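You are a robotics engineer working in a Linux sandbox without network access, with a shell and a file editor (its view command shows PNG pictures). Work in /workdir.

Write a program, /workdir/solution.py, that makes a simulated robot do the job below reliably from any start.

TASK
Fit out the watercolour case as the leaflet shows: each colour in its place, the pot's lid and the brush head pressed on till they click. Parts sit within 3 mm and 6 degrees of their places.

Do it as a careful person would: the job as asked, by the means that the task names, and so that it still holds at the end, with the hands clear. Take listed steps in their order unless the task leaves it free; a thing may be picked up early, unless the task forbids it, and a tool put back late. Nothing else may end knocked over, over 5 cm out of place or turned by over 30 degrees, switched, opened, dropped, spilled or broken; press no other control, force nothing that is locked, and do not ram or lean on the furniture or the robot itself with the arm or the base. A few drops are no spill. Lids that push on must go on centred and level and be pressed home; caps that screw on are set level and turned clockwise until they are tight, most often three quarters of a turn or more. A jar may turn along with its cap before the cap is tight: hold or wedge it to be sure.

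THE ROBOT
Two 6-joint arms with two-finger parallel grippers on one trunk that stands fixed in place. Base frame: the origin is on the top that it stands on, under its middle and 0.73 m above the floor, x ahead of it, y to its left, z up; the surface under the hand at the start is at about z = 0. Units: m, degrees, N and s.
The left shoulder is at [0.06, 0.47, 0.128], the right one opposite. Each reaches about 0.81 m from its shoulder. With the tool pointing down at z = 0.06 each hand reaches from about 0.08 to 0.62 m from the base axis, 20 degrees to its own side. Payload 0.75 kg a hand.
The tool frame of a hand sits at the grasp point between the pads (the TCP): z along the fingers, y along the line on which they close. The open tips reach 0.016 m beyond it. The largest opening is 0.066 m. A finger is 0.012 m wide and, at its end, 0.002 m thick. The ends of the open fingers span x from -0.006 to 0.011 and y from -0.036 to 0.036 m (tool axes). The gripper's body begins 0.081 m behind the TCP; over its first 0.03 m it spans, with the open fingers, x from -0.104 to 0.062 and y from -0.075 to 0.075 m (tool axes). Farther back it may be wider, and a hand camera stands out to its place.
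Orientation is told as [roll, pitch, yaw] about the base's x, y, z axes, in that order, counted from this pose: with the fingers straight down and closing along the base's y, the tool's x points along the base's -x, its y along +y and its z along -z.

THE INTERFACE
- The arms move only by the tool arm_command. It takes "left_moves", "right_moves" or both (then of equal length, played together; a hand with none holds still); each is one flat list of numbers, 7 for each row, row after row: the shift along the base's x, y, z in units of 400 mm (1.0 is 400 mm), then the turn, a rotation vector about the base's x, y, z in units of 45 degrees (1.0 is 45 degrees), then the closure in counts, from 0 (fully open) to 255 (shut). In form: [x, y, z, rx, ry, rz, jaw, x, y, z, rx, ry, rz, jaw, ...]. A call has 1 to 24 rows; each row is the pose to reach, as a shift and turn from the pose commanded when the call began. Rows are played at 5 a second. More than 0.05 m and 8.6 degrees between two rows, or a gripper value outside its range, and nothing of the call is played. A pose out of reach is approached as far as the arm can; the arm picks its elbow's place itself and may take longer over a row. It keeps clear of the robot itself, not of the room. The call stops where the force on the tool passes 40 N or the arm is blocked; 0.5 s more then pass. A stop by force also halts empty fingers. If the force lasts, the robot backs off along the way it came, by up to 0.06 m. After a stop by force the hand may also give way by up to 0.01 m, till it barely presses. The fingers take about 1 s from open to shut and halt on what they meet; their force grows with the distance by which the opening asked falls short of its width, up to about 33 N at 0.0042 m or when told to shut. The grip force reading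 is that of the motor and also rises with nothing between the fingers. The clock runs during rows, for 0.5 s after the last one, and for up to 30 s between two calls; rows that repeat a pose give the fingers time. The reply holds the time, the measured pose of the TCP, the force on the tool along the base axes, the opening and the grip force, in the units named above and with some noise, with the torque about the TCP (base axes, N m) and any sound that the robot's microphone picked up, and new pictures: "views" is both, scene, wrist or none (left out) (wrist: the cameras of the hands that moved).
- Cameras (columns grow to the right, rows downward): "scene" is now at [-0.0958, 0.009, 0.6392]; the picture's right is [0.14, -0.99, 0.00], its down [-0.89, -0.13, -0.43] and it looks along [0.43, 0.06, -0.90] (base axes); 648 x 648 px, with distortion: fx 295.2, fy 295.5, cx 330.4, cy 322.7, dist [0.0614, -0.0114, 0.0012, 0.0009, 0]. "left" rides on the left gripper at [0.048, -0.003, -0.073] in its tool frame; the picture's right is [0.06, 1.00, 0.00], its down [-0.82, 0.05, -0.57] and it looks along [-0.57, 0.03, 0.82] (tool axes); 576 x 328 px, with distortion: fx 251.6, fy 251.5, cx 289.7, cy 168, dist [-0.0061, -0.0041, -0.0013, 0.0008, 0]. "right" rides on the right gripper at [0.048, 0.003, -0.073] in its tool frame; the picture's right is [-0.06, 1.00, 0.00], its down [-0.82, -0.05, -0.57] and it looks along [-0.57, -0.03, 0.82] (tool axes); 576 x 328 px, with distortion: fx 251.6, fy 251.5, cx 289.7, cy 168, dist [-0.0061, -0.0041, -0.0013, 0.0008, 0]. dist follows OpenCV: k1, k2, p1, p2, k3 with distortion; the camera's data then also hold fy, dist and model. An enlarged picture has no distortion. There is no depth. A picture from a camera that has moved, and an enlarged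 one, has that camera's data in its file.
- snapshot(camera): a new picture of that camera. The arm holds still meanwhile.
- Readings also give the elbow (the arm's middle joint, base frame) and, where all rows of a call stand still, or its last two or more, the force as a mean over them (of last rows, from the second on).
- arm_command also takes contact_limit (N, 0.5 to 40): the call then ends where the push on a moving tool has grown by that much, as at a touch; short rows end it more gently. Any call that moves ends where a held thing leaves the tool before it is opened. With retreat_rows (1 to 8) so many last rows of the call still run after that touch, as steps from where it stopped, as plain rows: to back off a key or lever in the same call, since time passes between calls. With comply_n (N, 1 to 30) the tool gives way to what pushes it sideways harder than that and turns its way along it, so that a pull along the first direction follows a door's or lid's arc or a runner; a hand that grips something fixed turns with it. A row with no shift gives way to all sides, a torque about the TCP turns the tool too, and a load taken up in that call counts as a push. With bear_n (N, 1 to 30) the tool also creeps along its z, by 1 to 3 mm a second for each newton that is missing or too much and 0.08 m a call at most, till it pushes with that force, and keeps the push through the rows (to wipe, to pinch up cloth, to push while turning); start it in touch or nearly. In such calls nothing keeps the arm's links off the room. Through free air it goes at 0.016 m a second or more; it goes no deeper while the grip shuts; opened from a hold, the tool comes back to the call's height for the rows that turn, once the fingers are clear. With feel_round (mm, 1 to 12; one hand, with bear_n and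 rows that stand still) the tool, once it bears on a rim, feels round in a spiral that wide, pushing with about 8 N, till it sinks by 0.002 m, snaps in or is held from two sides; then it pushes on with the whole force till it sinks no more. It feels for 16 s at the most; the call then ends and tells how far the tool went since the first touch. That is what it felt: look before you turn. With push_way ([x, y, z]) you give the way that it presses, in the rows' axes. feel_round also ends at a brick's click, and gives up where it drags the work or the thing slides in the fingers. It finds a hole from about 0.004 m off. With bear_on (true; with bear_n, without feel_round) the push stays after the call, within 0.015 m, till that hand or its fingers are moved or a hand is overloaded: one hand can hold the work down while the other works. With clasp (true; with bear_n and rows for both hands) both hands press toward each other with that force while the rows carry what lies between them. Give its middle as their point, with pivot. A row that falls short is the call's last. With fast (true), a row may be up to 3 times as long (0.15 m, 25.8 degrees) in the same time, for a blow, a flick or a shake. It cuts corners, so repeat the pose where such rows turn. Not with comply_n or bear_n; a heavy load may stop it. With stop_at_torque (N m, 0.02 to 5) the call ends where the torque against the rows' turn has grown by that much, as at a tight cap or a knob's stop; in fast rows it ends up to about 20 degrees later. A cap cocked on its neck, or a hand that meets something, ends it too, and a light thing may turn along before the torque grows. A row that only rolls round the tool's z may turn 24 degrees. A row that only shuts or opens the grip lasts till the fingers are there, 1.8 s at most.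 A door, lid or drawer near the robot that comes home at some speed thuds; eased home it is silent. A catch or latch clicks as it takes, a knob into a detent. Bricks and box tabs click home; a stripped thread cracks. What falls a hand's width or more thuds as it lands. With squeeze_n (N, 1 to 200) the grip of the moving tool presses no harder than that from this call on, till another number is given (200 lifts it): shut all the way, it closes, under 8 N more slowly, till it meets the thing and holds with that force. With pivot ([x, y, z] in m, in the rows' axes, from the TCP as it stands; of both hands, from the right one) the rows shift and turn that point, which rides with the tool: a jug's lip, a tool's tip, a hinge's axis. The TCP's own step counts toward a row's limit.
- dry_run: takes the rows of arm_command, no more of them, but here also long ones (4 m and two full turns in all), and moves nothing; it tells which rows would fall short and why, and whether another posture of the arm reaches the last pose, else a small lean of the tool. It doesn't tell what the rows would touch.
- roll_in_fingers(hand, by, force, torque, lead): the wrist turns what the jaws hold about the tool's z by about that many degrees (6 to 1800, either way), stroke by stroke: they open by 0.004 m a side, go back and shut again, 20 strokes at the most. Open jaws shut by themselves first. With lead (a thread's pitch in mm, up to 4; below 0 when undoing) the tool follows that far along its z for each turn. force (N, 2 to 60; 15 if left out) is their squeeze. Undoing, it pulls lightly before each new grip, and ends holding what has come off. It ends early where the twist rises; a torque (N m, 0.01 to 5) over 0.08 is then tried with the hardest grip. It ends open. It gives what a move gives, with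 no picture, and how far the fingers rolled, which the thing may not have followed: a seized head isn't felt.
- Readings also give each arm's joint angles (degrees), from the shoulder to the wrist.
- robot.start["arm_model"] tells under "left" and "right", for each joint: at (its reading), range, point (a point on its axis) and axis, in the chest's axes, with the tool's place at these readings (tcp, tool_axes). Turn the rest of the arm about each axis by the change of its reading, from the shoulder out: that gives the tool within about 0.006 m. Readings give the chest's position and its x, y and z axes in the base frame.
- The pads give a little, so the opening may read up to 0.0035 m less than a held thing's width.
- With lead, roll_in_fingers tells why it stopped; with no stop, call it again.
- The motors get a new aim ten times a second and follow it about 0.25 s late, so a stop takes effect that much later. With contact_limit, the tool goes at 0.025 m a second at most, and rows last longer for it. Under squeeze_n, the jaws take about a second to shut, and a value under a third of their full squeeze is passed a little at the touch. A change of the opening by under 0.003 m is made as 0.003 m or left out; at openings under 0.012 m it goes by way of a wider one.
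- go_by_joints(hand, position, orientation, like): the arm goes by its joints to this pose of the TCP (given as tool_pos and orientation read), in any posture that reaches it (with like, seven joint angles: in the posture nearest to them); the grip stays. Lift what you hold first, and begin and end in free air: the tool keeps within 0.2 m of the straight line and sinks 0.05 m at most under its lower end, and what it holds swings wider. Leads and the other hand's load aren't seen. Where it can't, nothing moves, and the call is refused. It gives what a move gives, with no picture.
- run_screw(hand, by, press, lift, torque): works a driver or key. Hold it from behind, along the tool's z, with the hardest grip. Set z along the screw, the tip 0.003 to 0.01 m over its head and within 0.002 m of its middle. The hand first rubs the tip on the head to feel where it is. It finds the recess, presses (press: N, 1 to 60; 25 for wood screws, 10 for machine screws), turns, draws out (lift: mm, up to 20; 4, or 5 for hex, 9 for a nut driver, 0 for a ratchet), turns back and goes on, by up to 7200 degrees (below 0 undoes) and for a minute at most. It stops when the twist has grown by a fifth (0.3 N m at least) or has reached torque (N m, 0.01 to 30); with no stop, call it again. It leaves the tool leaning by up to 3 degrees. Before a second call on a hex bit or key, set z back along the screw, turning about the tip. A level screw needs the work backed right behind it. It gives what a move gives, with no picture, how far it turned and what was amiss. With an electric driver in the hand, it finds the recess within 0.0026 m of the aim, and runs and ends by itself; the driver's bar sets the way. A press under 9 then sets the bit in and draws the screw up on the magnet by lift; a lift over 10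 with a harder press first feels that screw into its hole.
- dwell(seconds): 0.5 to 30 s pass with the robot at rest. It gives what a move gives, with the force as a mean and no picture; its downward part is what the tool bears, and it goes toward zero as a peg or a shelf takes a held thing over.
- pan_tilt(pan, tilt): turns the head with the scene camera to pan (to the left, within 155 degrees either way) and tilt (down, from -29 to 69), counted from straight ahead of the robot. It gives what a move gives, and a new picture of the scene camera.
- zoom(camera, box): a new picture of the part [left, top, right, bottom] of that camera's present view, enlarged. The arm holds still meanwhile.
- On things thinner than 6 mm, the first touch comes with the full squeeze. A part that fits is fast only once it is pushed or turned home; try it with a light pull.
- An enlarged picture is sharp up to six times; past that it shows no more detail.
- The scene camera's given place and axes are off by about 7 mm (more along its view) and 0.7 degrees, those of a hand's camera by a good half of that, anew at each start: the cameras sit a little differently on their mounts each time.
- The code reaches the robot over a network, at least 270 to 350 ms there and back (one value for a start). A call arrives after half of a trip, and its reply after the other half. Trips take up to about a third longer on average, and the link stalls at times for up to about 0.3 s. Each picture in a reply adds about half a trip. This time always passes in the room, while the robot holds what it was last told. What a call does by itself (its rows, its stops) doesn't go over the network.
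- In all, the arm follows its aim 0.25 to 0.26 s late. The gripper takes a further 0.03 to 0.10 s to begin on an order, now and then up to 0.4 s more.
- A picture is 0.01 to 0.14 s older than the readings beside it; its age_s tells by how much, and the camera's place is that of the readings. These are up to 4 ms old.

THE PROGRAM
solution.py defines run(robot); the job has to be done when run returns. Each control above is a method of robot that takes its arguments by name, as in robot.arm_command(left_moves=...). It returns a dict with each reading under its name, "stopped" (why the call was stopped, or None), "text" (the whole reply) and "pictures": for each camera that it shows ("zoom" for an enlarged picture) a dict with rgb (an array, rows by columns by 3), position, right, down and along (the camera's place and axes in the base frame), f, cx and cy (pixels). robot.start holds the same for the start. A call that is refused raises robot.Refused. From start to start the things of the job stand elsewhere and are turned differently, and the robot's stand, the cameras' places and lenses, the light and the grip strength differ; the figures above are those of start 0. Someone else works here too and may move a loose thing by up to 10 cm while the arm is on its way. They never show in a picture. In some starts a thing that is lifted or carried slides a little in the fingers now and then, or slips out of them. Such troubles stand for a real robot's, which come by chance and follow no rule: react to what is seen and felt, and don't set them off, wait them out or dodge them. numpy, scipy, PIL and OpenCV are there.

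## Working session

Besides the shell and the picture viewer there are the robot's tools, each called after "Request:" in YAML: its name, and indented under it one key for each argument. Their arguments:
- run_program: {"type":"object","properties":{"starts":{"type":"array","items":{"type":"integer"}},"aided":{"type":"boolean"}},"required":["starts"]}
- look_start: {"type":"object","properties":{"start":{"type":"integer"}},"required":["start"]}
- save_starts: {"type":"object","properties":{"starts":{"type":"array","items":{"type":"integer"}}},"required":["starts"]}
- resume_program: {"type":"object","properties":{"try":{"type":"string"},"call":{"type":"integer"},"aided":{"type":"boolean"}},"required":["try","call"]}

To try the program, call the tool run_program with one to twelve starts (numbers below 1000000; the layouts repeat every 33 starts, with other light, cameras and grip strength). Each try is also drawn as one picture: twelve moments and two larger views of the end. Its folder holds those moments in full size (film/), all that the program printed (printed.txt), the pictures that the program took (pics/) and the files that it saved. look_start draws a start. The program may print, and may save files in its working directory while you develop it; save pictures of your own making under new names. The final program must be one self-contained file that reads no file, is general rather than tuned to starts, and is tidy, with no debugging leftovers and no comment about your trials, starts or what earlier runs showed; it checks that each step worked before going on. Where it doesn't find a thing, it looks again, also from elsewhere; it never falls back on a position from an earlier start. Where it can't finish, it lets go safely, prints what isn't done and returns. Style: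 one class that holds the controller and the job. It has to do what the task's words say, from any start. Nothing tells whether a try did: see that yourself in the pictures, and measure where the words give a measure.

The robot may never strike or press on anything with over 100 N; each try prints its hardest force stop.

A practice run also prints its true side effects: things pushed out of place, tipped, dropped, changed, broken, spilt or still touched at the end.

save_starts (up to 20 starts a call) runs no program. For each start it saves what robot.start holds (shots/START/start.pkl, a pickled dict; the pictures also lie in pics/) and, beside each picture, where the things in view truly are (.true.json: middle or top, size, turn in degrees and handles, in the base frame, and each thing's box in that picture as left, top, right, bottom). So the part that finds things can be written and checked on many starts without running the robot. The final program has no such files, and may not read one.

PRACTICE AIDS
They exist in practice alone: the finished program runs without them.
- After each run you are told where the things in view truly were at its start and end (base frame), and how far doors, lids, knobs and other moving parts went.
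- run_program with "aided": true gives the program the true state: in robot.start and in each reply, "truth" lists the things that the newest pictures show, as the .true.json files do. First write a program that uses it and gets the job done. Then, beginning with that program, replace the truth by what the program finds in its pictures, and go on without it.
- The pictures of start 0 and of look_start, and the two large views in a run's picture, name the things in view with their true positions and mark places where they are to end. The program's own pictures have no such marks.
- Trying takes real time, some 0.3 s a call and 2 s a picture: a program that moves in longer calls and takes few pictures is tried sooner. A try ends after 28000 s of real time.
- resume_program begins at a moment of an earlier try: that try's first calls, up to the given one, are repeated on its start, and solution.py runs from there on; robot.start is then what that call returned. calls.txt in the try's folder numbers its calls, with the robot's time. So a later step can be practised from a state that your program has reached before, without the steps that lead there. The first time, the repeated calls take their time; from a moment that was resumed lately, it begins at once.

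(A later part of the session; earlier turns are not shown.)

```bash
cd /workdir; cat src/c_vision.py src/d_gripper.py
```

```text
# ---------------------------------------------------------------- pictures

def camera_pose(picture):
    axes = np.column_stack([picture["right"], picture["down"], picture["along"]])
    return rigid(Rotation.from_matrix(axes).as_matrix(), 1000 * np.array(picture["position"]))


def make_view(picture, pose):
    rgb = np.asarray(picture["rgb"], np.float32)
    return SimpleNamespace(rgb=rgb, smooth=cv2.GaussianBlur(rgb, (0, 0), 0.7), pose=pose,
                           f=picture["f"], centre=np.array([picture["cx"], picture["cy"]]),
                           free=np.ones(rgb.shape[:2], np.uint8), white=None, shade=0)


def project(view, points):
    local = (points - view.pose[:3, 3]) @ view.pose[:3, :3]
    return view.f * local[..., :2] / np.maximum(local[..., 2:], 1) + view.centre


def sample(image, pixels):
    flat = pixels.reshape(-1, 2).astype(np.float32)
    padded = np.resize(flat, (len(flat) // 256 + 1, 256, 2))
    values = cv2.remap(image, padded, None, cv2.INTER_LINEAR, borderMode=cv2.BORDER_REPLICATE)
    return values.reshape(-1, 3)[:len(flat)].reshape(pixels.shape[:-1] + (3,))


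def in_sight(view, pixels):
    height, width = view.free.shape
    column, row = np.moveaxis(np.clip(pixels, 0, [width - 1, height - 1]).astype(int), -1, 0)
    inside = (column > 2) & (row > 2) & (column < width - 3) & (row < height - 3)
    return inside & (view.free[row, column] > 0)


def covered(points, eye, things):
    """Which points lie in or behind any of these things."""
    hidden = np.zeros(points.shape[:-1], bool)
    for thing in things:
        to_thing, half = inverse(thing.pose), thing.shape.half + [0.4, 0.4, -0.3]
        start = spin(to_thing, points) + to_thing[:3, 3]
        way = spin(to_thing, eye - points) + 1e-9
        ends = (-half - start) / way, (half - start) / way
        enter, leave = np.minimum(*ends).max(-1), np.maximum(*ends).min(-1)
        if thing.shape.is_round:
            nearest = -(start * way)[..., :2].sum(-1) / (way[..., :2] ** 2).sum(-1)
            closest = start + way * np.clip(nearest, np.maximum(enter, 0), leave)[..., None]
            leave = np.where(np.hypot(closest[..., 0], closest[..., 1]) < half[0], leave, -1)
        hidden |= np.maximum(enter, 0) < np.minimum(leave, 1)
    return hidden


def visible_edges(view, thing, others):
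    """World points, pixels, picture normals, weights and polarities of the edges in sight."""
    eye = view.pose[:3, 3]
    points, directions, weights = outline(thing.shape.edges, (inverse(thing.pose) @ view.pose)[:3, 3])
    points, directions = carry(thing.pose, points), spin(thing.pose, directions)
    pixels = project(view, points)
    tangents = unit(project(view, points + 0.1 * directions) - pixels)
    keep = (weights > 0) & in_sight(view, pixels)
    keep[keep] = ~covered(points[keep], eye, [other for other in others if other is not thing])
    normals = tangents[:, ::-1] * [-1, 1]
    return SimpleNamespace(points=points[keep], pixels=pixels[keep], normals=normals[keep],
                           weights=weights[keep], polarity=thing.shape.edges[keep, 16],
                           rows=keep, share=weights[keep].sum() / max(weights.sum(), 1e-9))


def seek_edges(view, edges, reach):
    """Offset along its normal (pixels) and strength of the picture's edge nearest to each point."""
    steps = np.arange(-reach - 2, reach + 3)
    normals = edges.normals[:, None, None]
    patch = (edges.pixels[:, None, None] + normals * steps[:, None, None]
             + normals[..., ::-1] * [1, -1] * np.array([-2, -0.7, 0.7, 2])[:, None])
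    profile = sample(view.smooth, patch).mean(2)
    change = (profile[:, 2:] - profile[:, :-2]) / 2
    strength = np.sqrt((change ** 2).mean(2))
    before, here, after = strength[:, :-2], strength[:, 1:-1], strength[:, 2:]
    peak = (here >= before) & (here > after)
    merit = peak * here / (here + 3) * np.exp(-0.5 * (steps[2:-2] / (0.6 * reach)) ** 2)
    merit *= np.where(change[:, 1:-1].sum(2) * edges.polarity[:, None] < 0, 0.3, 1)
    best = np.arange(len(merit)), merit.argmax(1)
    bend = np.minimum(before[best] - 2 * here[best] + after[best], -1e-6)
    offset = steps[2:-2][best[1]] + np.clip(0.5 * (before[best] - after[best]) / bend, -0.5, 0.5)
    return offset, here[best] * peak[best]


def pixels_per_mm(view, place):
    return view.f / max((place - view.pose[:3, 3]) @ view.pose[:3, 2], 1)


def leeway(lengths, degrees, axes=np.eye(4)):
    """Weights of a pose's prior, from the expected errors along and about the given axes."""
    spread = np.r_[np.broadcast_to(lengths, 3), DEG * np.broadcast_to(degrees, 3)]
    return np.kron(np.eye(2), axes[:3, :3].T) / spread[:, None]


def fit(view, priors, others=(), camera=None, reaches=(4, 3, 2, 2)):
    """Moves things, and the camera if it has a prior, till their edges lie on the picture's.

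    priors is a list of (thing, leeway); a thing whose leeway is None stays. Each thing gets
    .match, the share of its visible edges that were found, and .share, the share in sight.
    Returns the summed weight of the edges found.
    """
    things = [thing for thing, _ in priors]
    loose = [(item, prior, item.pose) for item, prior in [*priors, (view, camera)]
             if prior is not None]
    for reach in reaches:
        slopes, offsets, weights = [], [], []
        for thing in things:
            edges = visible_edges(view, thing, others)
            offset, strength = seek_edges(view, edges, reach)
            local = (edges.points - view.pose[:3, 3]) @ view.pose[:3, :3]
            pull = np.column_stack([edges.normals, -(edges.normals * local[:, :2]).sum(1) / local[:, 2]])
            pull = spin(view.pose, pull * view.f / local[:, 2:])
            slopes.append(np.hstack([
                np.hstack([pull, np.cross(edges.points - item.pose[:3, 3], pull)])
                * ((item is thing) - (item is view)) for item, _, _ in loose]))
            offsets.append(offset)
            weights.append(edges.weights * strength ** 2 / (strength ** 2 + 2))
        slopes, offsets, weights = np.vstack(slopes), np.hstack(offsets), np.hstack(weights)
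        held = np.zeros((slopes.shape[1],) * 2)
        for i, (_, prior, _) in enumerate(loose):
            held[6 * i:6 * i + 6, 6 * i:6 * i + 6] = prior.T @ prior
        drift = np.hstack([gap(item.pose, start) for item, _, start in loose])
        step = np.zeros(len(drift))
        for scale in (0.5 * reach, 0.3 * reach, 0.2 * reach, 0.2 * reach):
            robust = slopes.T * weights / (1 + ((offsets - slopes @ step) / scale) ** 2)
            step = np.linalg.solve(robust @ slopes + held, robust @ offsets - held @ drift)
        for i, (item, _, _) in enumerate(loose):
            item.pose = nudged(item.pose, step[6 * i:6 * i + 6])
    evidence = 0
    for thing in things:
        edges = visible_edges(view, thing, others)
        tolerance = 0.6 + 0.12 * pixels_per_mm(view, thing.pose[:3, 3])
        offset, strength = seek_edges(view, edges, 2)
        found = np.exp(-0.5 * (offset / tolerance) ** 2) * np.sqrt(strength ** 2 / (strength ** 2 + 9))
        dx, dy = (edges.pixels - project(view, thing.pose[:3, 3])).T
        sector = (np.arctan2(dy, dx) * 4 / np.pi + 4).astype(int)
        totals, hits = (np.bincount(sector, edges.weights * part) + 1e-9 for part in (1, found))
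        all_round = np.exp(totals @ np.log(0.04 + 0.96 * hits / totals) / (totals.sum() + 1e-9))
        thing.match = all_round * totals.sum() / (totals.sum() + 0.06 * thing.shape.edges[:, 15].sum())
        thing.share = edges.share
        evidence += hits.sum()
    return evidence


def fit_best(view, item, starts, priors, others=(), camera=None):
    """Fits with an item (a thing or the view) at each of several starts, and keeps the best."""
    items = [view] + [thing for thing, _ in priors]
    prior = next(prior for other, prior in [*priors, (view, camera)] if other is item)
    expected, poses, results = item.pose, [other.pose for other in items], []
    for start in starts:
        for other, pose in zip(items, poses):
            other.pose = start if other is item else pose
        evidence = fit(view, priors, others, camera, (5, 4, 3, 2, 2))
        surprise = np.log1p(np.sum((prior @ gap(item.pose, expected)) ** 2) / 4)
        results.append((evidence - 3 * surprise, [dict(vars(other)) for other in items]))
    for other, state in zip(items, max(results, key=lambda result: result[0])[1]):
        vars(other).update(state)


def colour_fit(view, model, poses, others=()):
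    """How well (0 to 1) the picture has the model's colours at each pose, for each of the paints."""
    eye, skin = view.pose[:3, 3], model.skin
    if not len(skin):
        return np.ones((len(poses), 1))
    spots = skin[:, None, :3] + grid(*[np.linspace(-1, 1, 4)] * 2) @ skin[:, 3:9].reshape(-1, 2, 3)
    points = carry(poses, spots.reshape(-1, 3)).reshape(-1, *spots.shape)
    normals = spin(poses, np.cross(skin[:, 3:6], skin[:, 6:9]))
    pixels = project(view, points)
    facing = (unit(eye - points) * unit(normals)[:, :, None]).sum(-1)
    weights = ((facing - 0.2).clip(0) * np.linalg.norm(normals, axis=-1, keepdims=True)
               * in_sight(view, pixels) * ~covered(points, eye, others))
    painted = skin[:, 9:] == ANY_PAINT
    paints = np.array(list(PAINTS.values()))[:len(PAINTS) if painted.any() else 1]
    colours = np.where(painted, paints[:, None], skin[:, 9:])[:, None, :, None]
    seen = sample(view.smooth, pixels) / view.white
    level = (seen * unit(colours)).sum(-1)
    hue_error = np.sqrt(((seen ** 2).sum(-1) - level ** 2).clip(0)) / (0.05 + 0.06 * level)
    upness, full = unit(normals)[..., 2:].clip(0), np.linalg.norm(colours, axis=-1)
    mean = (level * weights).sum(-1, keepdims=True) / (weights.sum(-1, keepdims=True) + 1e-9)
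    mean = np.clip(mean, (0.25 + 0.45 * upness ** 2) * (1 - view.shade) * full, 1.4 * full)
    evenness = np.maximum(upness, painted[:, :1]) * (1 - 2 * view.shade)
    level_error = (level - mean) / (0.04 + mean * (0.3 - 0.22 * evenness))
    agreement = 1 / (1 + (hue_error ** 2 + level_error ** 2) ** 2 / 4)
    shares = weights / (weights.sum((1, 2), keepdims=True) + 1e-3)
    telling = 0.78 + 0.22 * (5 * shares[:, painted[:, 0]].sum((1, 2)) + ~painted.any()).clip(0, 1)
    return (telling * (agreement * shares).sum((2, 3))).T


def has_paint(pan, paint, share):
    """Whether a pan's likeness to a paint is at least this share of its best likeness."""
    return pan.paints[list(PAINTS).index(paint)] >= share * pan.paints.max()


def edge_maps(view, plane, cells, cell):
    """Edge strength (0 to 1) in eight directions on a square grid of a plane, 2 * cells + 1 wide."""
    fine = max(1, round(cell * pixels_per_mm(view, plane[:3, 3]) / 1.2))
    pitch, width = cell / fine, 2 * cells * fine + 1
    on_plane = np.array([[pitch, 0, -cells * cell], [0, pitch, -cells * cell], [0, 0, 0], [0, 0, 1]])
    lens = np.array([[view.f, 0, view.centre[0]], [0, view.f, view.centre[1]], [0, 0, 1]])
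    warp = lens @ (inverse(view.pose) @ plane @ on_plane)[:3]
    image, free = (cv2.warpPerspective(source, warp, (width, width),
                                       flags=cv2.INTER_LINEAR | cv2.WARP_INVERSE_MAP)
                   for source in (view.smooth, view.free))
    free = cv2.erode(free, np.ones((5, 5), np.uint8))
    dx, dy = cv2.Sobel(image, -1, 1, 0, scale=1 / 8), cv2.Sobel(image, -1, 0, 1, scale=1 / 8)
    mean = np.full((1, 3), 1 / 3, np.float32)
    xx, xy, yy = (cv2.blur(cv2.transform(a, mean), (3, 3)) for a in (dx * dx, dx * dy, dy * dy))
    maps = []
    for angle in np.arange(8) * np.pi / 8:
        cos, sin = float(np.cos(angle)), float(np.sin(angle))
        along = np.maximum(xx * cos ** 2 + 2 * xy * cos * sin + yy * sin ** 2, 0)
        clear = np.maximum(np.sqrt(np.maximum(xx + yy - along, 0)) - 1.3 * np.sqrt(along), 0)
        strength = np.where(free > 0, clear / (clear + 1.5), np.float32(0.2))
        maps.append(cv2.GaussianBlur(strength, (0, 0), 0.45 * fine)[::fine, ::fine])
    return np.array(maps)


def search(view, edges, poses, plane, extent, cell, count=48):
    """Slides each pose within a plane, by up to extent either way, and scores its edges.

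    Returns the best score at each shift, the number of the pose that has it, and the shifts.
    """
    points, directions, weights = outline(edges, (inverse(poses) @ view.pose)[:, :3, 3])
    points, directions = carry(poses, points), spin(poses, directions)
    total = np.cumsum(weights + 1e-9, axis=1)
    marks = (np.arange(count) + 0.5) / count * total[:, -1:]
    chosen = np.arange(len(poses))[:, None], (total[:, None] < marks[..., None]).sum(2)
    source = (inverse(plane) @ view.pose)[:3, 3]
    spots = []
    for p in points[chosen], points[chosen] + 0.1 * directions[chosen]:
        ray = carry(inverse(plane), p) - source
        spots.append((source - ray * source[2] / ray[..., 2:])[..., :2] / cell)
    tangent = spots[1] - spots[0]
    sector = np.round(np.arctan2(tangent[..., 1], tangent[..., 0]) * 8 / np.pi).astype(int) % 8
    spot, slide = np.clip(np.round(spots[0]), -250, 250).astype(int), int(np.ceil(extent / cell))
    margin = np.abs(spot).max()
    maps = (1000 * edge_maps(view, plane, slide + margin, cell)).astype(np.uint16)
    span = 2 * slide + 1
    windows = sliding_window_view(maps, (span, span), axis=(1, 2))
    scores = np.array([windows[k, s[:, 1] + margin, s[:, 0] + margin].sum(0, dtype=np.uint16)
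                       for k, s in zip(sector, spot)])
    steps = cell * np.arange(-slide, slide + 1)
    shifts = steps[None, :, None] * plane[:3, 0] + steps[:, None, None] * plane[:3, 1]
    evidence = total[:, -1] / (total[:, -1] + 0.06 * edges[:, 15].sum())
    return scores * (evidence / (900 * count)).astype(np.float32)[:, None, None], shifts


def matches(view, thing, extent, turns=((0, 0, 0),), depths=(0,), others=(), count=1):
    """The best poses of a thing when moved across and along the line of sight, and by turns (degrees)."""
    edges = visible_edges(view, thing, others)
    if len(edges.points) < 8:
        return thing.pose[None]
    middle = edges.points.mean(0)
    ray = unit(middle - view.pose[:3, 3])
    across = unit(np.cross(view.pose[:3, 1], ray))
    plane = rigid(np.column_stack([across, np.cross(ray, across), ray]), middle)
    poses = all_pairs(shift(middle + np.outer(depths, ray)), turn(turns, DEG) @ shift(-middle) @ thing.pose)
    cell = max(1.2 / pixels_per_mm(view, middle), extent / 30)
    scores, shifts = search(view, thing.shape.edges[edges.rows], poses, plane, extent, cell, 64)
    best = scores.max(0)
    peaks = np.argwhere(best == cv2.dilate(best, np.ones((5, 5))))
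    peaks = peaks[np.argsort(-best[tuple(peaks.T)])[:count]]
    return np.array([shift(shifts[i, j]) @ poses[scores[:, i, j].argmax()] for i, j in peaks])


def best_of(things):
    return max(things, key=lambda thing: thing.score, default=None)


# ---------------------------------------------------------------- the gripper
# The tool frame used here lies between the fingertips: z along the fingers, y across them.

TIPS = shift((4.4, 0, 16.1))
DOWN = np.diag([-1.0, 1, -1, 1])
FULL_OPENING = 66.0
TIME_LIMIT = 9000
STIFFNESS = 1000 * np.array([330, 330, 240, 60, 60, 60])
POSTURE = DEG * np.array([[-135, -95, 28, -125, 12, -166], [135, 62, 165, 125, 120, 166]])


def finger_corners(opening, depth):
    """Corners of both fingers' cross-sections this far behind the tips."""
    xs = -5 - 0.36 * min(depth, 55), 5 + 0.194 * depth
    ys = opening / 2 - 0.1 + 0.1 * depth, opening / 2 + 1.5 + 0.45 * min(depth, 65)
    return np.array([[[x, side * y, -depth] for x in xs for y in ys] for side in (1, -1)])


def finger_shape(opening):
    """The fingers' edges that the hand camera sees."""
    edges = []
    for tip, root in zip(finger_corners(opening, 0), finger_corners(opening, 28)):
        edges += [line(tip[0], tip[2], 6, (X, X))]
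        edges += [line(tip[i], root[i], 12, (X, X)) for i in (0, 2, 3)]
    return shape("fingers", (0, 0, 0), edges)


def gripper_points(opening):
    """Points on the fingers, the camera and the body, each with the room it needs (4th column)."""
    sections = np.vstack([finger_corners(opening, depth)
                          for depth in (0, 4, 8, 13, 19, 26, 35, 46, 60, 78)])
    points = np.vstack([
        sections.reshape(-1, 3), (sections[:, :2] + sections[:, 2:]).reshape(-1, 3) / 2,
        grid((30, 44, 58), (-22, 0, 22), [-87]),
        grid(np.linspace(-108, 58, 10), np.linspace(-75, 75, 9), [-97]),
        grid((-108, -25, 58), (-75, 0, 75), (-135, -180)), grid((-45, 45), (-45, 45), [-250])])
    return np.column_stack([points, np.minimum(-0.08 * points[:, 2], 12)])


def grasps(model):
    """Poses of the tool in a model's frame, with the width held and a cost for each.

    Tall things are best held with a lean that lets the hand camera see their side.
    """
    sides = [0] if model.is_round else np.flatnonzero(model.half < FULL_OPENING / 2 - 5)
    found, tallness = [], min(max(model.half[2] / model.half[0] - 0.5, 0) * 2, 4)
    for side, way, angle, short in grid(sides, (1, -1), np.arange(0, 360, 7.5), (0, 2)):
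        across = way * np.eye(3)[int(side)]
        towards = spin(turn(across, DEG * angle), -Z if side < 2 else X)
        axes = np.column_stack([np.cross(across, towards), across, towards])
        if way > 0 or not model.is_round:
            found.append((rigid(axes, model.grip * Z - short * towards), 2 * model.half[int(side)],
                          0.4 * short + 1.5 * (model is BLOCK and side == 0)
                          + tallness * np.clip(1 + axes[2, 0] / 0.37, 0, 1.5)))
    return SimpleNamespace(**dict(zip(("poses", "widths", "costs"), map(np.array, zip(*found)))))


def symmetries(model, step=15):
    return turn(Z, DEG * np.arange(0, 360, step if model.is_round else 180))


def nearest_twin(model, pose, like):
    """Of the poses in which a model looks the same as at pose, the one nearest to like."""
    twins = pose @ symmetries(model, 0.25)
    return twins[(twins * like)[:, :3, :3].sum((1, 2)).argmax()]


def solid(size, pose, is_round=False):
    """An obstacle."""
    return SimpleNamespace(shape=SimpleNamespace(half=np.array(size) / 2, is_round=is_round), pose=pose)


def clearance(poses, points, obstacles):
    """For each pose, the least room that its points have to spare (40 mm at the most)."""
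    room = np.full(len(poses), 40.0)
    world = carry(poses, points[:, :3]).astype(np.float32)
    low, high = world.min(1) - 52, world.max(1) + 52
    for obstacle in obstacles:
        place, half = obstacle.pose[:3, 3], obstacle.shape.half
        extent = np.abs(obstacle.pose[:3, :3]) @ half
        near = ((low < place + extent) & (high > place - extent)).all(1)
        local = np.abs((world[near] - place) @ obstacle.pose[:3, :3])
        if obstacle.shape.is_round:
            local, half = np.dstack([np.hypot(local[..., 0], local[..., 1]), local[..., 2]]), half[1:]
        beyond = local - half
        distance = np.sqrt((beyond.clip(0) ** 2).sum(2)) + np.minimum(beyond.max(2), 0)
        room[near] = np.minimum(room[near], (distance - points[:, 3]).min(1, initial=40))
    return room
```

```bash
cd /workdir; cat src/e_job.py src/f_detect.py
```

```text
class Job:
    """The robot's controller and the job."""

    def __init__(self, robot):
        self.robot, self.troubles = robot, (RuntimeError, ValueError, robot.Refused)
        self.clicks = self.time = 0
        self.arms = [self.make_arm(name) for name in ("left", "right")]
        self.lenses = dict(robot.start["pictures"])
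        self.scene_pose = None
        self.casts = {}
        self.board = self.case = None
        self.things, self.places = [], []
        self.grasps = {model.name: grasps(model) for model in PARTS}
        self.random = np.random.default_rng(0)

    # ------------------------------------------------------------ moving

    def make_arm(self, name):
        start = self.robot.start
        arm = SimpleNamespace(name=name, jaw=0, bias=np.zeros(6), offsets=np.zeros(6), base=np.eye(4),
                              drift=np.eye(4), held=None, grasp=None, parked=False, anchored=False,
                              links=arm_links(start["arm_model"][name], start["chest position"]))
        self.read(arm, start)
        arm.aim = arm.q
        arm.stated_mount = inverse(forward(arm.links, arm.q)) @ camera_pose(start["pictures"][name])
        arm.mount = inverse(TIPS) @ arm.stated_mount
        return arm

    def read(self, arm, reply):
        rotation = Rotation.from_euler("xyz", reply[arm.name + "_orientation"], degrees=True)
        pose = rigid(rotation.as_matrix(), 1000 * np.array(reply[arm.name + "_tool_pos"])) @ DOWN
        arm.q = backward(arm.links, pose)
        arm.opening = 1000 * reply[arm.name + "_width"]
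        self.time = reply["t"]
        self.clicks += "snap" in str(reply.get("heard")) or "click" in str(reply.get("heard"))
        arm.force = np.array(reply.get(arm.name + "_mean force", reply[arm.name + "_contact_force"]))

    def tool(self, arm, q=None):
        """Where the tool truly is, by the calibration, when the joints read q."""
        bare = forward(arm.links, (arm.q if q is None else q) + arm.offsets)
        return arm.drift @ arm.base @ bare @ TIPS

    def joints(self, arm, tool):
        bare = inverse(arm.drift @ arm.base) @ tool @ inverse(TIPS)
        return backward(arm.links, bare) - arm.offsets

    def play(self, arm, aims, **options):
        """Plays these joint aims as rows, in as many calls as needed."""
        for first in range(0, len(aims), 24):
            part = aims[first:first + 24]
            start = forward(arm.links, arm.aim)
            rows = [[*(gap(pose, start) / np.repeat([400, 45 * DEG], 3)), arm.jaw]
                    for pose in forward(arm.links, part)]
            reply = self.robot.arm_command(**{arm.name + "_moves": np.ravel(rows).tolist()},
                                           views="none", **options)
            self.read(arm, reply)
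            arm.aim = part[-1]
            if reply["stopped"]:
                arm.aim, arm.anchored = arm.q + lead(arm.q, 0) + arm.bias, False
                raise RuntimeError(reply["stopped"])

    def move(self, arm, path, pace=40, free=True):
        """Moves through these joint angles at pace mm a row; in free air, it learns the aims' bias."""
        path, aims = np.vstack([arm.q, path]), [arm.aim]
        for start, goal in zip(path, path[1:]):
            heading = np.sign(goal - start) * (np.abs(goal - start) > 1e-6)
            for q, share, step in ((start, 0.7, 40), (goal, 1, pace)):
                aim = q + lead(q, share * heading) + arm.bias
                poses = forward(arm.links, np.linspace(aims[-1], aim, 9))
                steps = np.array([gap(a, b) for a, b in zip(poses, poses[1:])]).reshape(8, 2, 3)
                count = int(8 * (np.linalg.norm(steps, axis=2) / [step, 8 * DEG]).max()) + 1
                aims += [*np.linspace(aims[-1], aim, count + 1)[1:]]
        self.play(arm, np.array([*aims[1:], aim]))
        if free and arm.anchored:
            arm.bias = arm.bias + 0.4 * np.clip(goal - arm.q, -DEG, DEG)
        elif free:
            arm.aim, arm.bias = arm.q + lead(arm.q, heading), np.zeros(6)
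            arm.anchored = np.abs(goal - start).max() > 3 * DEG

    def slopes(self, arm, point):
        """How a frame that rides on the tool moves (6 rows) with each joint (6 columns)."""
        here = self.tool(arm) @ point
        nearby = self.tool(arm, arm.q + 1e-4 * np.eye(6)) @ point
        return np.array([gap(near, here) for near in nearby]).T / 1e-4

    def reach(self, arm, pose, tolerance=1.0, pace=12, tries=10, upright=0.7):
        """Moves the tool straight to a pose, till it, or the foot of what it holds, is there.

        An error along the arc of the shoulder counts by the share upright.
        """
        levers, foot = (20, 20, 20), np.eye(4)
        if arm.held:
            model = arm.held.shape
            size, foot = model.half[:2].max(), inverse(arm.grasp) @ shift(-model.half[2] * Z)
            levers = max(size / 2, 8), max(size / 2, 8), 3 if model.is_round else 0.8 * size
        weights = np.diag([1, 1, upright, *levers])
        for _ in range(tries):
            start, slopes = self.tool(arm), self.slopes(arm, foot)
            weights[:2, 2] = -slopes[:2, 1] / slopes[2, 1]
            way, error = gap(pose, start), weights @ gap(pose @ foot, start @ foot)
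            if np.linalg.norm(error) < tolerance:
                break
            if np.linalg.norm(error) < 2.5:
                path = arm.q + thrifty_step(weights @ slopes, error)
            else:
                shares = np.linspace(0, 1, 2 + int(np.linalg.norm(way[:3]) / 40))[1:]
                path = self.joints(arm, np.array([nudged(start, share * way) for share in shares]))
            self.move(arm, path, pace)

    def swung(self, arm, q, rise):
        """Joint angles that raise the tool by the shoulder alone, which scatters least sideways."""
        lever = np.linalg.norm((self.tool(arm, q)[:3, 3] - arm.links.shoulder)[:2])
        return q - np.eye(6)[1] * rise / lever

    def grip(self, arm, opening, **options):
        arm.jaw = float(np.clip(255 * (1 - opening / FULL_OPENING), 0, 255))
        self.play(arm, np.array([arm.aim] * 2), **options)

    def raised(self, arm, pose, height):
        """Joint angles for a tool pose lifted to a height, and drawn in where that is out of reach."""
        pose = shift(max(height - pose[2, 3], 0) * Z) @ pose
        inward = unit((arm.links.shoulder - pose[:3, 3]) * [1, 1, 0])
        q = self.joints(arm, shift(np.outer(np.arange(0, 200, 4), inward)) @ pose)
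        return q[np.argmax(q[:, 2] > POSTURE[0, 2] - 4 * DEG)]

    def travel(self, arm, goal):
        """Takes the tool up, across and down to a pose, on the lowest way that is clear."""
        arm.drift, arm.parked = np.eye(4), False
        start, points = self.tool(arm), gripper_points(arm.opening)
        if arm.held:
            load = carry(inverse(arm.grasp), arm.held.shape.hull)
            points = np.vstack([points, np.column_stack([load, np.zeros(len(load))])])
        obstacles, routes = self.obstacles(arm.held), []
        for height in min(start[2, 3], goal[2, 3]) + np.arange(0, 240, 12):
            first, last = self.raised(arm, start, height), self.raised(arm, goal, height)
            halfway = self.tool(arm, (first + last) / 2)
            inward = unit(([300, 0.6 * arm.links.shoulder[1], 0] - halfway[:3, 3]) * [1, 1, 0])
            for detour in (0, 120):
                route = [first, self.raised(arm, shift(detour * inward) @ halfway, height), last]
                poses = self.tool(arm, np.linspace(route[:2], route[1:], 25).reshape(-1, 6))
                room = min(clearance(poses, points, obstacles).min(), 16)
                routes.append((height + 0.3 * detour - 40 * room, route))
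            if min(routes, key=lambda entry: entry[0])[0] < height - 40 * 16:
                break
        route = min(routes, key=lambda entry: entry[0])[1]
        path = [arm.q]
        for q in [*route, self.joints(arm, goal)]:
            if np.abs(q - path[-1]).max() > 0.05 * DEG:
                path.append(q)
        self.move(arm, path[1:] or path, 30 if arm.held else 45)

    def park(self, arm):
        """Takes the arm out of the scene camera's view."""
        side = np.sign(arm.links.shoulder[1])
        pose = shift(arm.links.shoulder + [230, 110 * side, 130]) @ turn(Z, 25 * DEG * side) @ DOWN
        if self.case:
            self.travel(arm, self.tool(arm, backward(arm.links, pose)))
        else:
            self.move(arm, backward(arm.links, pose))
        arm.parked = True

    def make_room(self, worker):
        """Parks every arm but the one that is to work."""
        for arm in self.arms:
            if arm is not worker and not arm.parked:
                self.park(arm)

    # ------------------------------------------------------------ looking

    def zoom(self, camera, pose, points):
        """An enlarged picture from the camera, which stands at pose, that takes in these points."""
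        lens = self.lenses[camera]
        size = np.array(lens["rgb"].shape[1::-1])
        local = carry(inverse(pose), points)
        local[:, 2] = np.maximum(local[:, 2], 0.5 * np.abs(local[:, :2]).max(1))
        matrix = np.array([[lens["f"], 0, lens["cx"]], [0, lens["f"], lens["cy"]], [0, 0, 1]])
        pixels = cv2.projectPoints(local, np.zeros(3), np.zeros(3), matrix,
                                   np.array(lens.get("dist", np.zeros(5))))[0][:, 0]
        low, high = np.clip(pixels.min(0), 0, size), np.clip(pixels.max(0), 0, size)
        half = size / 2 * max(((high - low) / size).max(), 1 / 6)
        middle = np.clip((low + high) / 2, half, size - half)
        box = np.r_[middle - half, middle + half].round().astype(int).tolist()
        return self.robot.zoom(camera=camera, box=box)["pictures"]["zoom"]

    def scene_view(self, centre, half):
        corners = centre + grid((-1, 1), (-1, 1), (-1, 1)) * half
        return make_view(self.zoom("scene", self.scene_pose, corners), self.scene_pose)

    def hand_view(self, arm, points):
        picture = self.zoom(arm.name, self.tool(arm) @ arm.mount, points)
        arm.q = backward(arm.links, camera_pose(picture) @ inverse(arm.stated_mount))
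        view = make_view(picture, self.tool(arm) @ arm.mount)
        sections = np.hstack([finger_corners(arm.opening, depth) for depth in (0, 70)])
        for finger in carry(self.tool(arm), sections):
            hull = cv2.convexHull(project(view, finger).round().astype(np.int32))
            cv2.fillConvexPoly(view.free, hull, 0)
        view.free = cv2.erode(view.free, np.ones((9, 9), np.uint8))
        return view

    def find_case(self):
        """Finds the case and its board, and calibrates the scene camera on them."""
        middle, level = np.array([380, 60, 26.0]), leeway((50, 50, 0.01), (0.01, 0.01, 10))
        for pan, tilt in ((8, 58), (0, 62), (16, 54)):
            self.scene_pose = camera_pose(self.robot.pan_tilt(pan=pan, tilt=tilt)["pictures"]["scene"])
            view = self.scene_view(middle, (220, 330, 0))
            poses = shift(middle) @ turn(Z, DEG * np.arange(-30, 31, 2))
            scores, shifts = search(view, CASE.edges, poses, shift(middle), 200, 2.5, count=64)
            best = np.unravel_index(scores.argmax(), scores.shape)
            case = SimpleNamespace(shape=CASE, pose=shift(shifts[best[1:]]) @ poses[best[0]])
            view = self.scene_view(case.pose[:3, 3], (170, 420, 0))
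            fit(view, [(case, level)], camera=leeway(10, 1), reaches=(5, 4, 3, 2))
            board = SimpleNamespace(shape=BOARD, pose=case.pose @ shift(-20 * Z))
            fit(view, [(case, level), (board, level)], camera=leeway(10, 1), reaches=(5, 4, 3, 2, 2))
            self.scene_pose = view.pose
            view = self.scene_view(case.pose[:3, 3], (105, 145, 12))
            fit(view, [(case, level)], camera=leeway(1, 0.05), reaches=(5, 4, 3, 2))
            if case.match > 0.45:
                self.case, self.board, self.scene_pose = case, board, view.pose
                self.things, self.places = [board, case], leaflet(case)
                return self.balance(view, "scene")
        raise RuntimeError("the case is not to be seen")

    def follow_case(self):
        """Measures the case anew, as it can slide in its cleats, and moves its contents along."""
        view, before = self.scene_view(self.case.pose[:3, 3], (115, 155, 12)), self.case.pose
        starts = [before, *matches(view, self.case, 15, grid([0], [0], range(-3, 4)), others=self.things)]
        starts = [shift((before - start)[2, 3] * Z) @ start for start in starts]
        fit_best(view, self.case, starts, [(self.case, leeway((5, 5, 0.01), (0.01, 0.01, 2)))], self.things)
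        if self.case.match < 0.35:
            self.case.pose = before
        for place in self.places:
            if place.thing:
                place.thing.pose = self.case.pose @ inverse(before) @ place.thing.pose

    # ------------------------------------------------------------ finding parts

    def supports(self):
        return [self.board, self.case] + [place.thing for place in self.places
                                          if place.thing and place.shape is CARRIER]

    def ground(self, points, margin=0.0):
        """Height of the table, the board, the case or a fitted carrier under these points."""
        height = np.zeros(points.shape[:-1])
        for thing in self.supports():
            local = spin(inverse(thing.pose), points - thing.pose[:3, 3])
            over = (np.abs(local[..., :2]) < thing.shape.half[:2] + margin).all(-1)
            height[over] = thing.pose[2, 3] + thing.shape.half[2]
        return height

    def balance(self, view, camera):
        """Works out how white looks in a view, from the table, the board and the case."""
        eye, pixels = view.pose[:3, 3], grid(*[np.linspace(5, size - 5, 20) for size in view.free.shape[::-1]])
        pixels = pixels[in_sight(view, pixels)]
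        rays = spin(view.pose, np.column_stack([(pixels - view.centre) / view.f, np.ones(len(pixels))]))
        low, high = (eye + rays * (level - eye[2]) / rays[:, 2:] for level in (12, 39))
        height = np.where(self.ground(high) > 20, self.ground(high), self.ground(low))
        colours = np.array([np.ones(3), SLATE, WOOD, np.ones(3)])[np.digitize(height, (6, 20, 41))]
        ratios = sample(view.smooth, pixels) / colours + 1e-3
        cast = self.casts.setdefault(camera, np.median(ratios / ratios.mean(1, keepdims=True), 0))
        level = ratios.mean(1)
        plain = np.argsort((ratios / cast).std(1) / level)[:len(level) * 2 // 3]
        view.white = cast * np.percentile(level[plain], 70)
        rim = carry(self.board.pose, grid((-1, 1), (-1, 1), [1])[[0, 1, 3, 2, 0]] * BOARD.half)
        for a, b in zip(rim, rim[1:]):
            points = np.linspace(a, b, 80)
            points = points[(points - view.pose[:3, 3]) @ view.pose[:3, 2] > 40]
            cv2.polylines(view.free, [project(view, points).round().astype(np.int32)], False, 0, 6)
        return view

    def vacant_seats(self, model):
        return [self.seat(place) for place in self.places
                if place.shape is model and place.base.thing and not place.thing]

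    def settle(self, view, thing):
        """Slides a thing along its line of sight to where it rests best; returns the misfit."""
        place = thing.pose[:3, 3]
        ray = place - view.pose[:3, 3]
        hull = spin(thing.pose, thing.shape.hull)
        lows = np.arange(0, 96.0)
        places = place + np.outer((lows - hull[:, 2].min() - place[2]) / ray[2], ray)
        points = places[:, None] + hull
        sunk = (self.ground(points, -2) - points[..., 2]).max(1).clip(0)
        if lies_flat(thing.pose):
            misfit = sunk + (lows - self.ground(places, 1)).clip(0)
        else:
            clear = points[..., 2] - self.ground(points, 2)
            raised = hull[:, 2] > hull[:, 2].min() + 8
            misfit = sunk + clear.min(1).clip(0) + 0.6 * clear[:, raised].min(1).clip(0)
        for seat in self.vacant_seats(thing.shape):
            away = np.linalg.norm(places - seat[:3, 3], axis=1)
            misfit = np.where(away < 2, away / 10 - 0.2, misfit)
        thing.pose = rigid(thing.pose[:3, :3], places[np.argmin(misfit - 0.001 * lows)])
        return misfit.min()

    def candidates(self, view, model, centre, extent):
        """Spots at which the picture may show this model, each with a merit and some rough poses."""
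        cell = 3.0 if model is CARRIER else 2.0
        poses = attitudes(model, cell)
        upright = poses[:, 2, 2] > 0.999
        blocks = int(np.ceil(extent * max(model.half[2], 7) / view.pose[2, 3] / cell / 0.9))
        spots = []
        for offset in grid(*[(np.arange(blocks) * 2 + 1 - blocks) * extent / blocks] * 2):
            middle = np.r_[centre[:2] + offset, 8 + model.half[2]]
            scores, shifts = search(view, model.edges, shift(middle) @ poses, shift(middle),
                                    extent / blocks + cell, cell)
            scores[upright] *= 1.1
            best = scores.max(0)
            for i, j in np.argwhere((best == cv2.dilate(best, np.ones((7, 7)))) & (best > 0.36)):
                near = np.s_[max(i - 3, 0):i + 4, max(j - 3, 0):j + 4]
                local = scores[(slice(None), *near)].reshape(len(poses), -1)
                top = np.r_[np.argmax(local.max(1) * upright), np.argsort(-local.max(1))[:32]]
                rough = shift(middle + shifts[near].reshape(-1, 3)[local[top].argmax(1)]) @ poses[top]
                merit = local[top].max(1) * colour_fit(view, model, rough).max(1)
                chosen = np.unique(np.r_[0, 1 + np.argsort(-merit[1:])[:5]])
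                spots.append(SimpleNamespace(view=view, merit=merit.max(), place=rough[merit.argmax(), :3, 3],
                                             poses=rough[chosen[merit[chosen] > 0.7 * merit.max()]]))
        return [spot for spot in spots if spot.merit > 0.25]

    def examine(self, view, model, pose, others, extent=3):
        """Refines a rough pose, and rates (.score) how well the picture shows the model there."""
        thing = SimpleNamespace(shape=model, pose=pose, view=view, looks=0)
        scale = pixels_per_mm(view, pose[:3, 3])
        if lies_flat(pose):
            prior, turns = leeway((5, 5, 1), (0.7, 0.7, 10)), grid([0], [0], (-6, -3, 0, 3, 6))
        else:
            step = min(5, 100 / model.half.max())
            prior, turns = leeway((5, 5, 1.5), 10), step * grid(*[range(-2, 3)] * 3)
        self.settle(view, thing)
        thing.pose = matches(view, thing, extent, turns, others=others)[0]
        fit(view, [(thing, prior)], others, reaches=(round(1.5 + scale), 3, 2))
        misfit = self.settle(view, thing)
        fit(view, [(thing, prior)], others, reaches=(3, 2, 2))
        thing.paints = colour_fit(view, model, thing.pose[None], others)[0]
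        thing.score = (thing.match * thing.paints.max() * min(1, thing.share + 0.3) - 0.03 * misfit
                       + 0.06 * (pose[2, 2] > 0.999) - 0.04 * (pose[2, 2] < -0.1))
        return thing

    def off_limits(self, place):
        """Whether a place belongs to the leaflet or to the neighbour's work."""
        x, y, _ = carry(inverse(self.case.pose), place[None])[0]
        return not -428 < y < 505 or (x > 195 and abs(y) < 235)

    def detect(self, spots, model, count):
        """The things of this model at these spots that don't overlap any other, the best first."""
        def overlaps(view, place, things):
            eye = view.pose[:3, 3]
            loose = [thing for thing in things if all(thing is not s for s in self.supports())]
            return covered(place[None] + 10 * unit(place - eye), eye, loose)[0]

        examined, kept = [], []
        for spot in sorted(spots, key=lambda spot: -spot.merit):
            sure = [thing for thing in examined if thing.score > model.sure]
            if len(examined) > 4 * count + 3 or (len(sure) >= count and len(examined) > count + 1):
                break
            if self.off_limits(spot.place) or overlaps(spot.view, spot.place, self.things + sure):
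                continue
            thing = best_of(self.examine(spot.view, model, pose, self.things) for pose in spot.poses)
            variants = [] if lies_flat(thing.pose) else [levelled(thing.pose)]
            if model is CARRIER:
                variants += [thing.pose @ shift(way * CELL_PITCH * X) for way in (1, -1)]
            examined.append(best_of([thing] + [self.examine(spot.view, model, pose, self.things)
                                               for pose in variants]))
        for thing in sorted(examined, key=lambda thing: -thing.score):
            if thing.score > 0.3 and not overlaps(thing.view, thing.pose[:3, 3], kept):
                kept.append(thing)
        return kept

    def missing(self, model):
        """How many things of this model are still to be found."""
        wanted = max(1, sum(place.shape is model for place in self.places))
        return wanted - sum(thing.shape is model for thing in self.things)

    def collect(self, tiles, extent):
        """Adds the missing things that these (view, centre) pairs surely show; returns the doubtful."""
        doubtful = []
        for model in PARTS:
            count = self.missing(model)
            if count:
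                spots = [spot for view, centre in tiles
                         for spot in self.candidates(view, model, centre, extent)]
                found = self.detect(spots, model, count)
                sure = [thing for thing in found[:count] if thing.score > model.sure]
                self.things += sure
                doubtful += found[len(sure):]
        return sorted(doubtful, key=lambda thing: -thing.score)

    def inspect(self, point, distance):
        """Looks for the missing things around a point, from a side that the scene camera misses."""
        away, choices = unit((point - self.scene_pose[:3, 3]) * [1, 1, 0]), []
        for arm in self.arms:
            tools = self.viewpoints(arm, point, distance)
            sides = unit((tools @ arm.mount)[:, :3, 3] - point) @ away
            costs = self.strain(arm, tools) + 8 * np.abs(sides - 0.4) + self.random.uniform(0, 3, len(tools))
            choices += zip(costs, [arm] * len(tools), tools)
        if choices:
            _, arm, tool = min(choices, key=lambda choice: choice[0])
            self.make_room(arm)
            self.grip(arm, FULL_OPENING)
            self.travel(arm, tool)
            view = self.hand_view(arm, point + 0.45 * distance * grid((-1, 1), (-1, 1), [0]))
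            self.collect([(self.balance(view, arm.name), point)], 0.35 * distance)

    def survey(self):
        """Finds the loose parts with the scene camera; the hands' cameras settle what is doubtful."""
        self.make_room(None)
        self.follow_case()
        earlier = self.loose()
        self.things = [self.board, self.case] + [place.thing for place in self.places if place.thing]
        centres = carry(self.case.pose, grid((-135, 135), (-300, -30, 240, 430), [-11]))
        tiles = [(self.balance(self.scene_view(centre, (165, 165, 0)), "scene"), centre) for centre in centres]
        doubtful = self.collect(tiles, 135)
        for hint in earlier + doubtful[:12]:
            point = hint.pose[:3, 3]
            taken = any(np.linalg.norm(thing.pose[:3, 3] - point) < 12 for thing in self.things)
            if hint.shape is not STAND and self.missing(hint.shape) and not taken:
                self.inspect(point, 260 if hint.shape is CARRIER else 190)

    def look_around(self, place):
        """Searches the whole work area with the hands' cameras for the part that belongs in a place."""
        spots = grid((-190, -60, 60, 180), np.arange(460, -400, -120), [-11])
        spots[:, :2] += self.random.uniform(-25, 25, 2)
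        side = 1 if place.shape is PAN else -1
        for point in carry(self.case.pose, spots[np.argsort(-side * spots[:, 1], kind="stable")]):
            self.inspect(point, 240)
            if self.choose(place):
                return
        raise RuntimeError("the %s is not to be found" % place.name)
```

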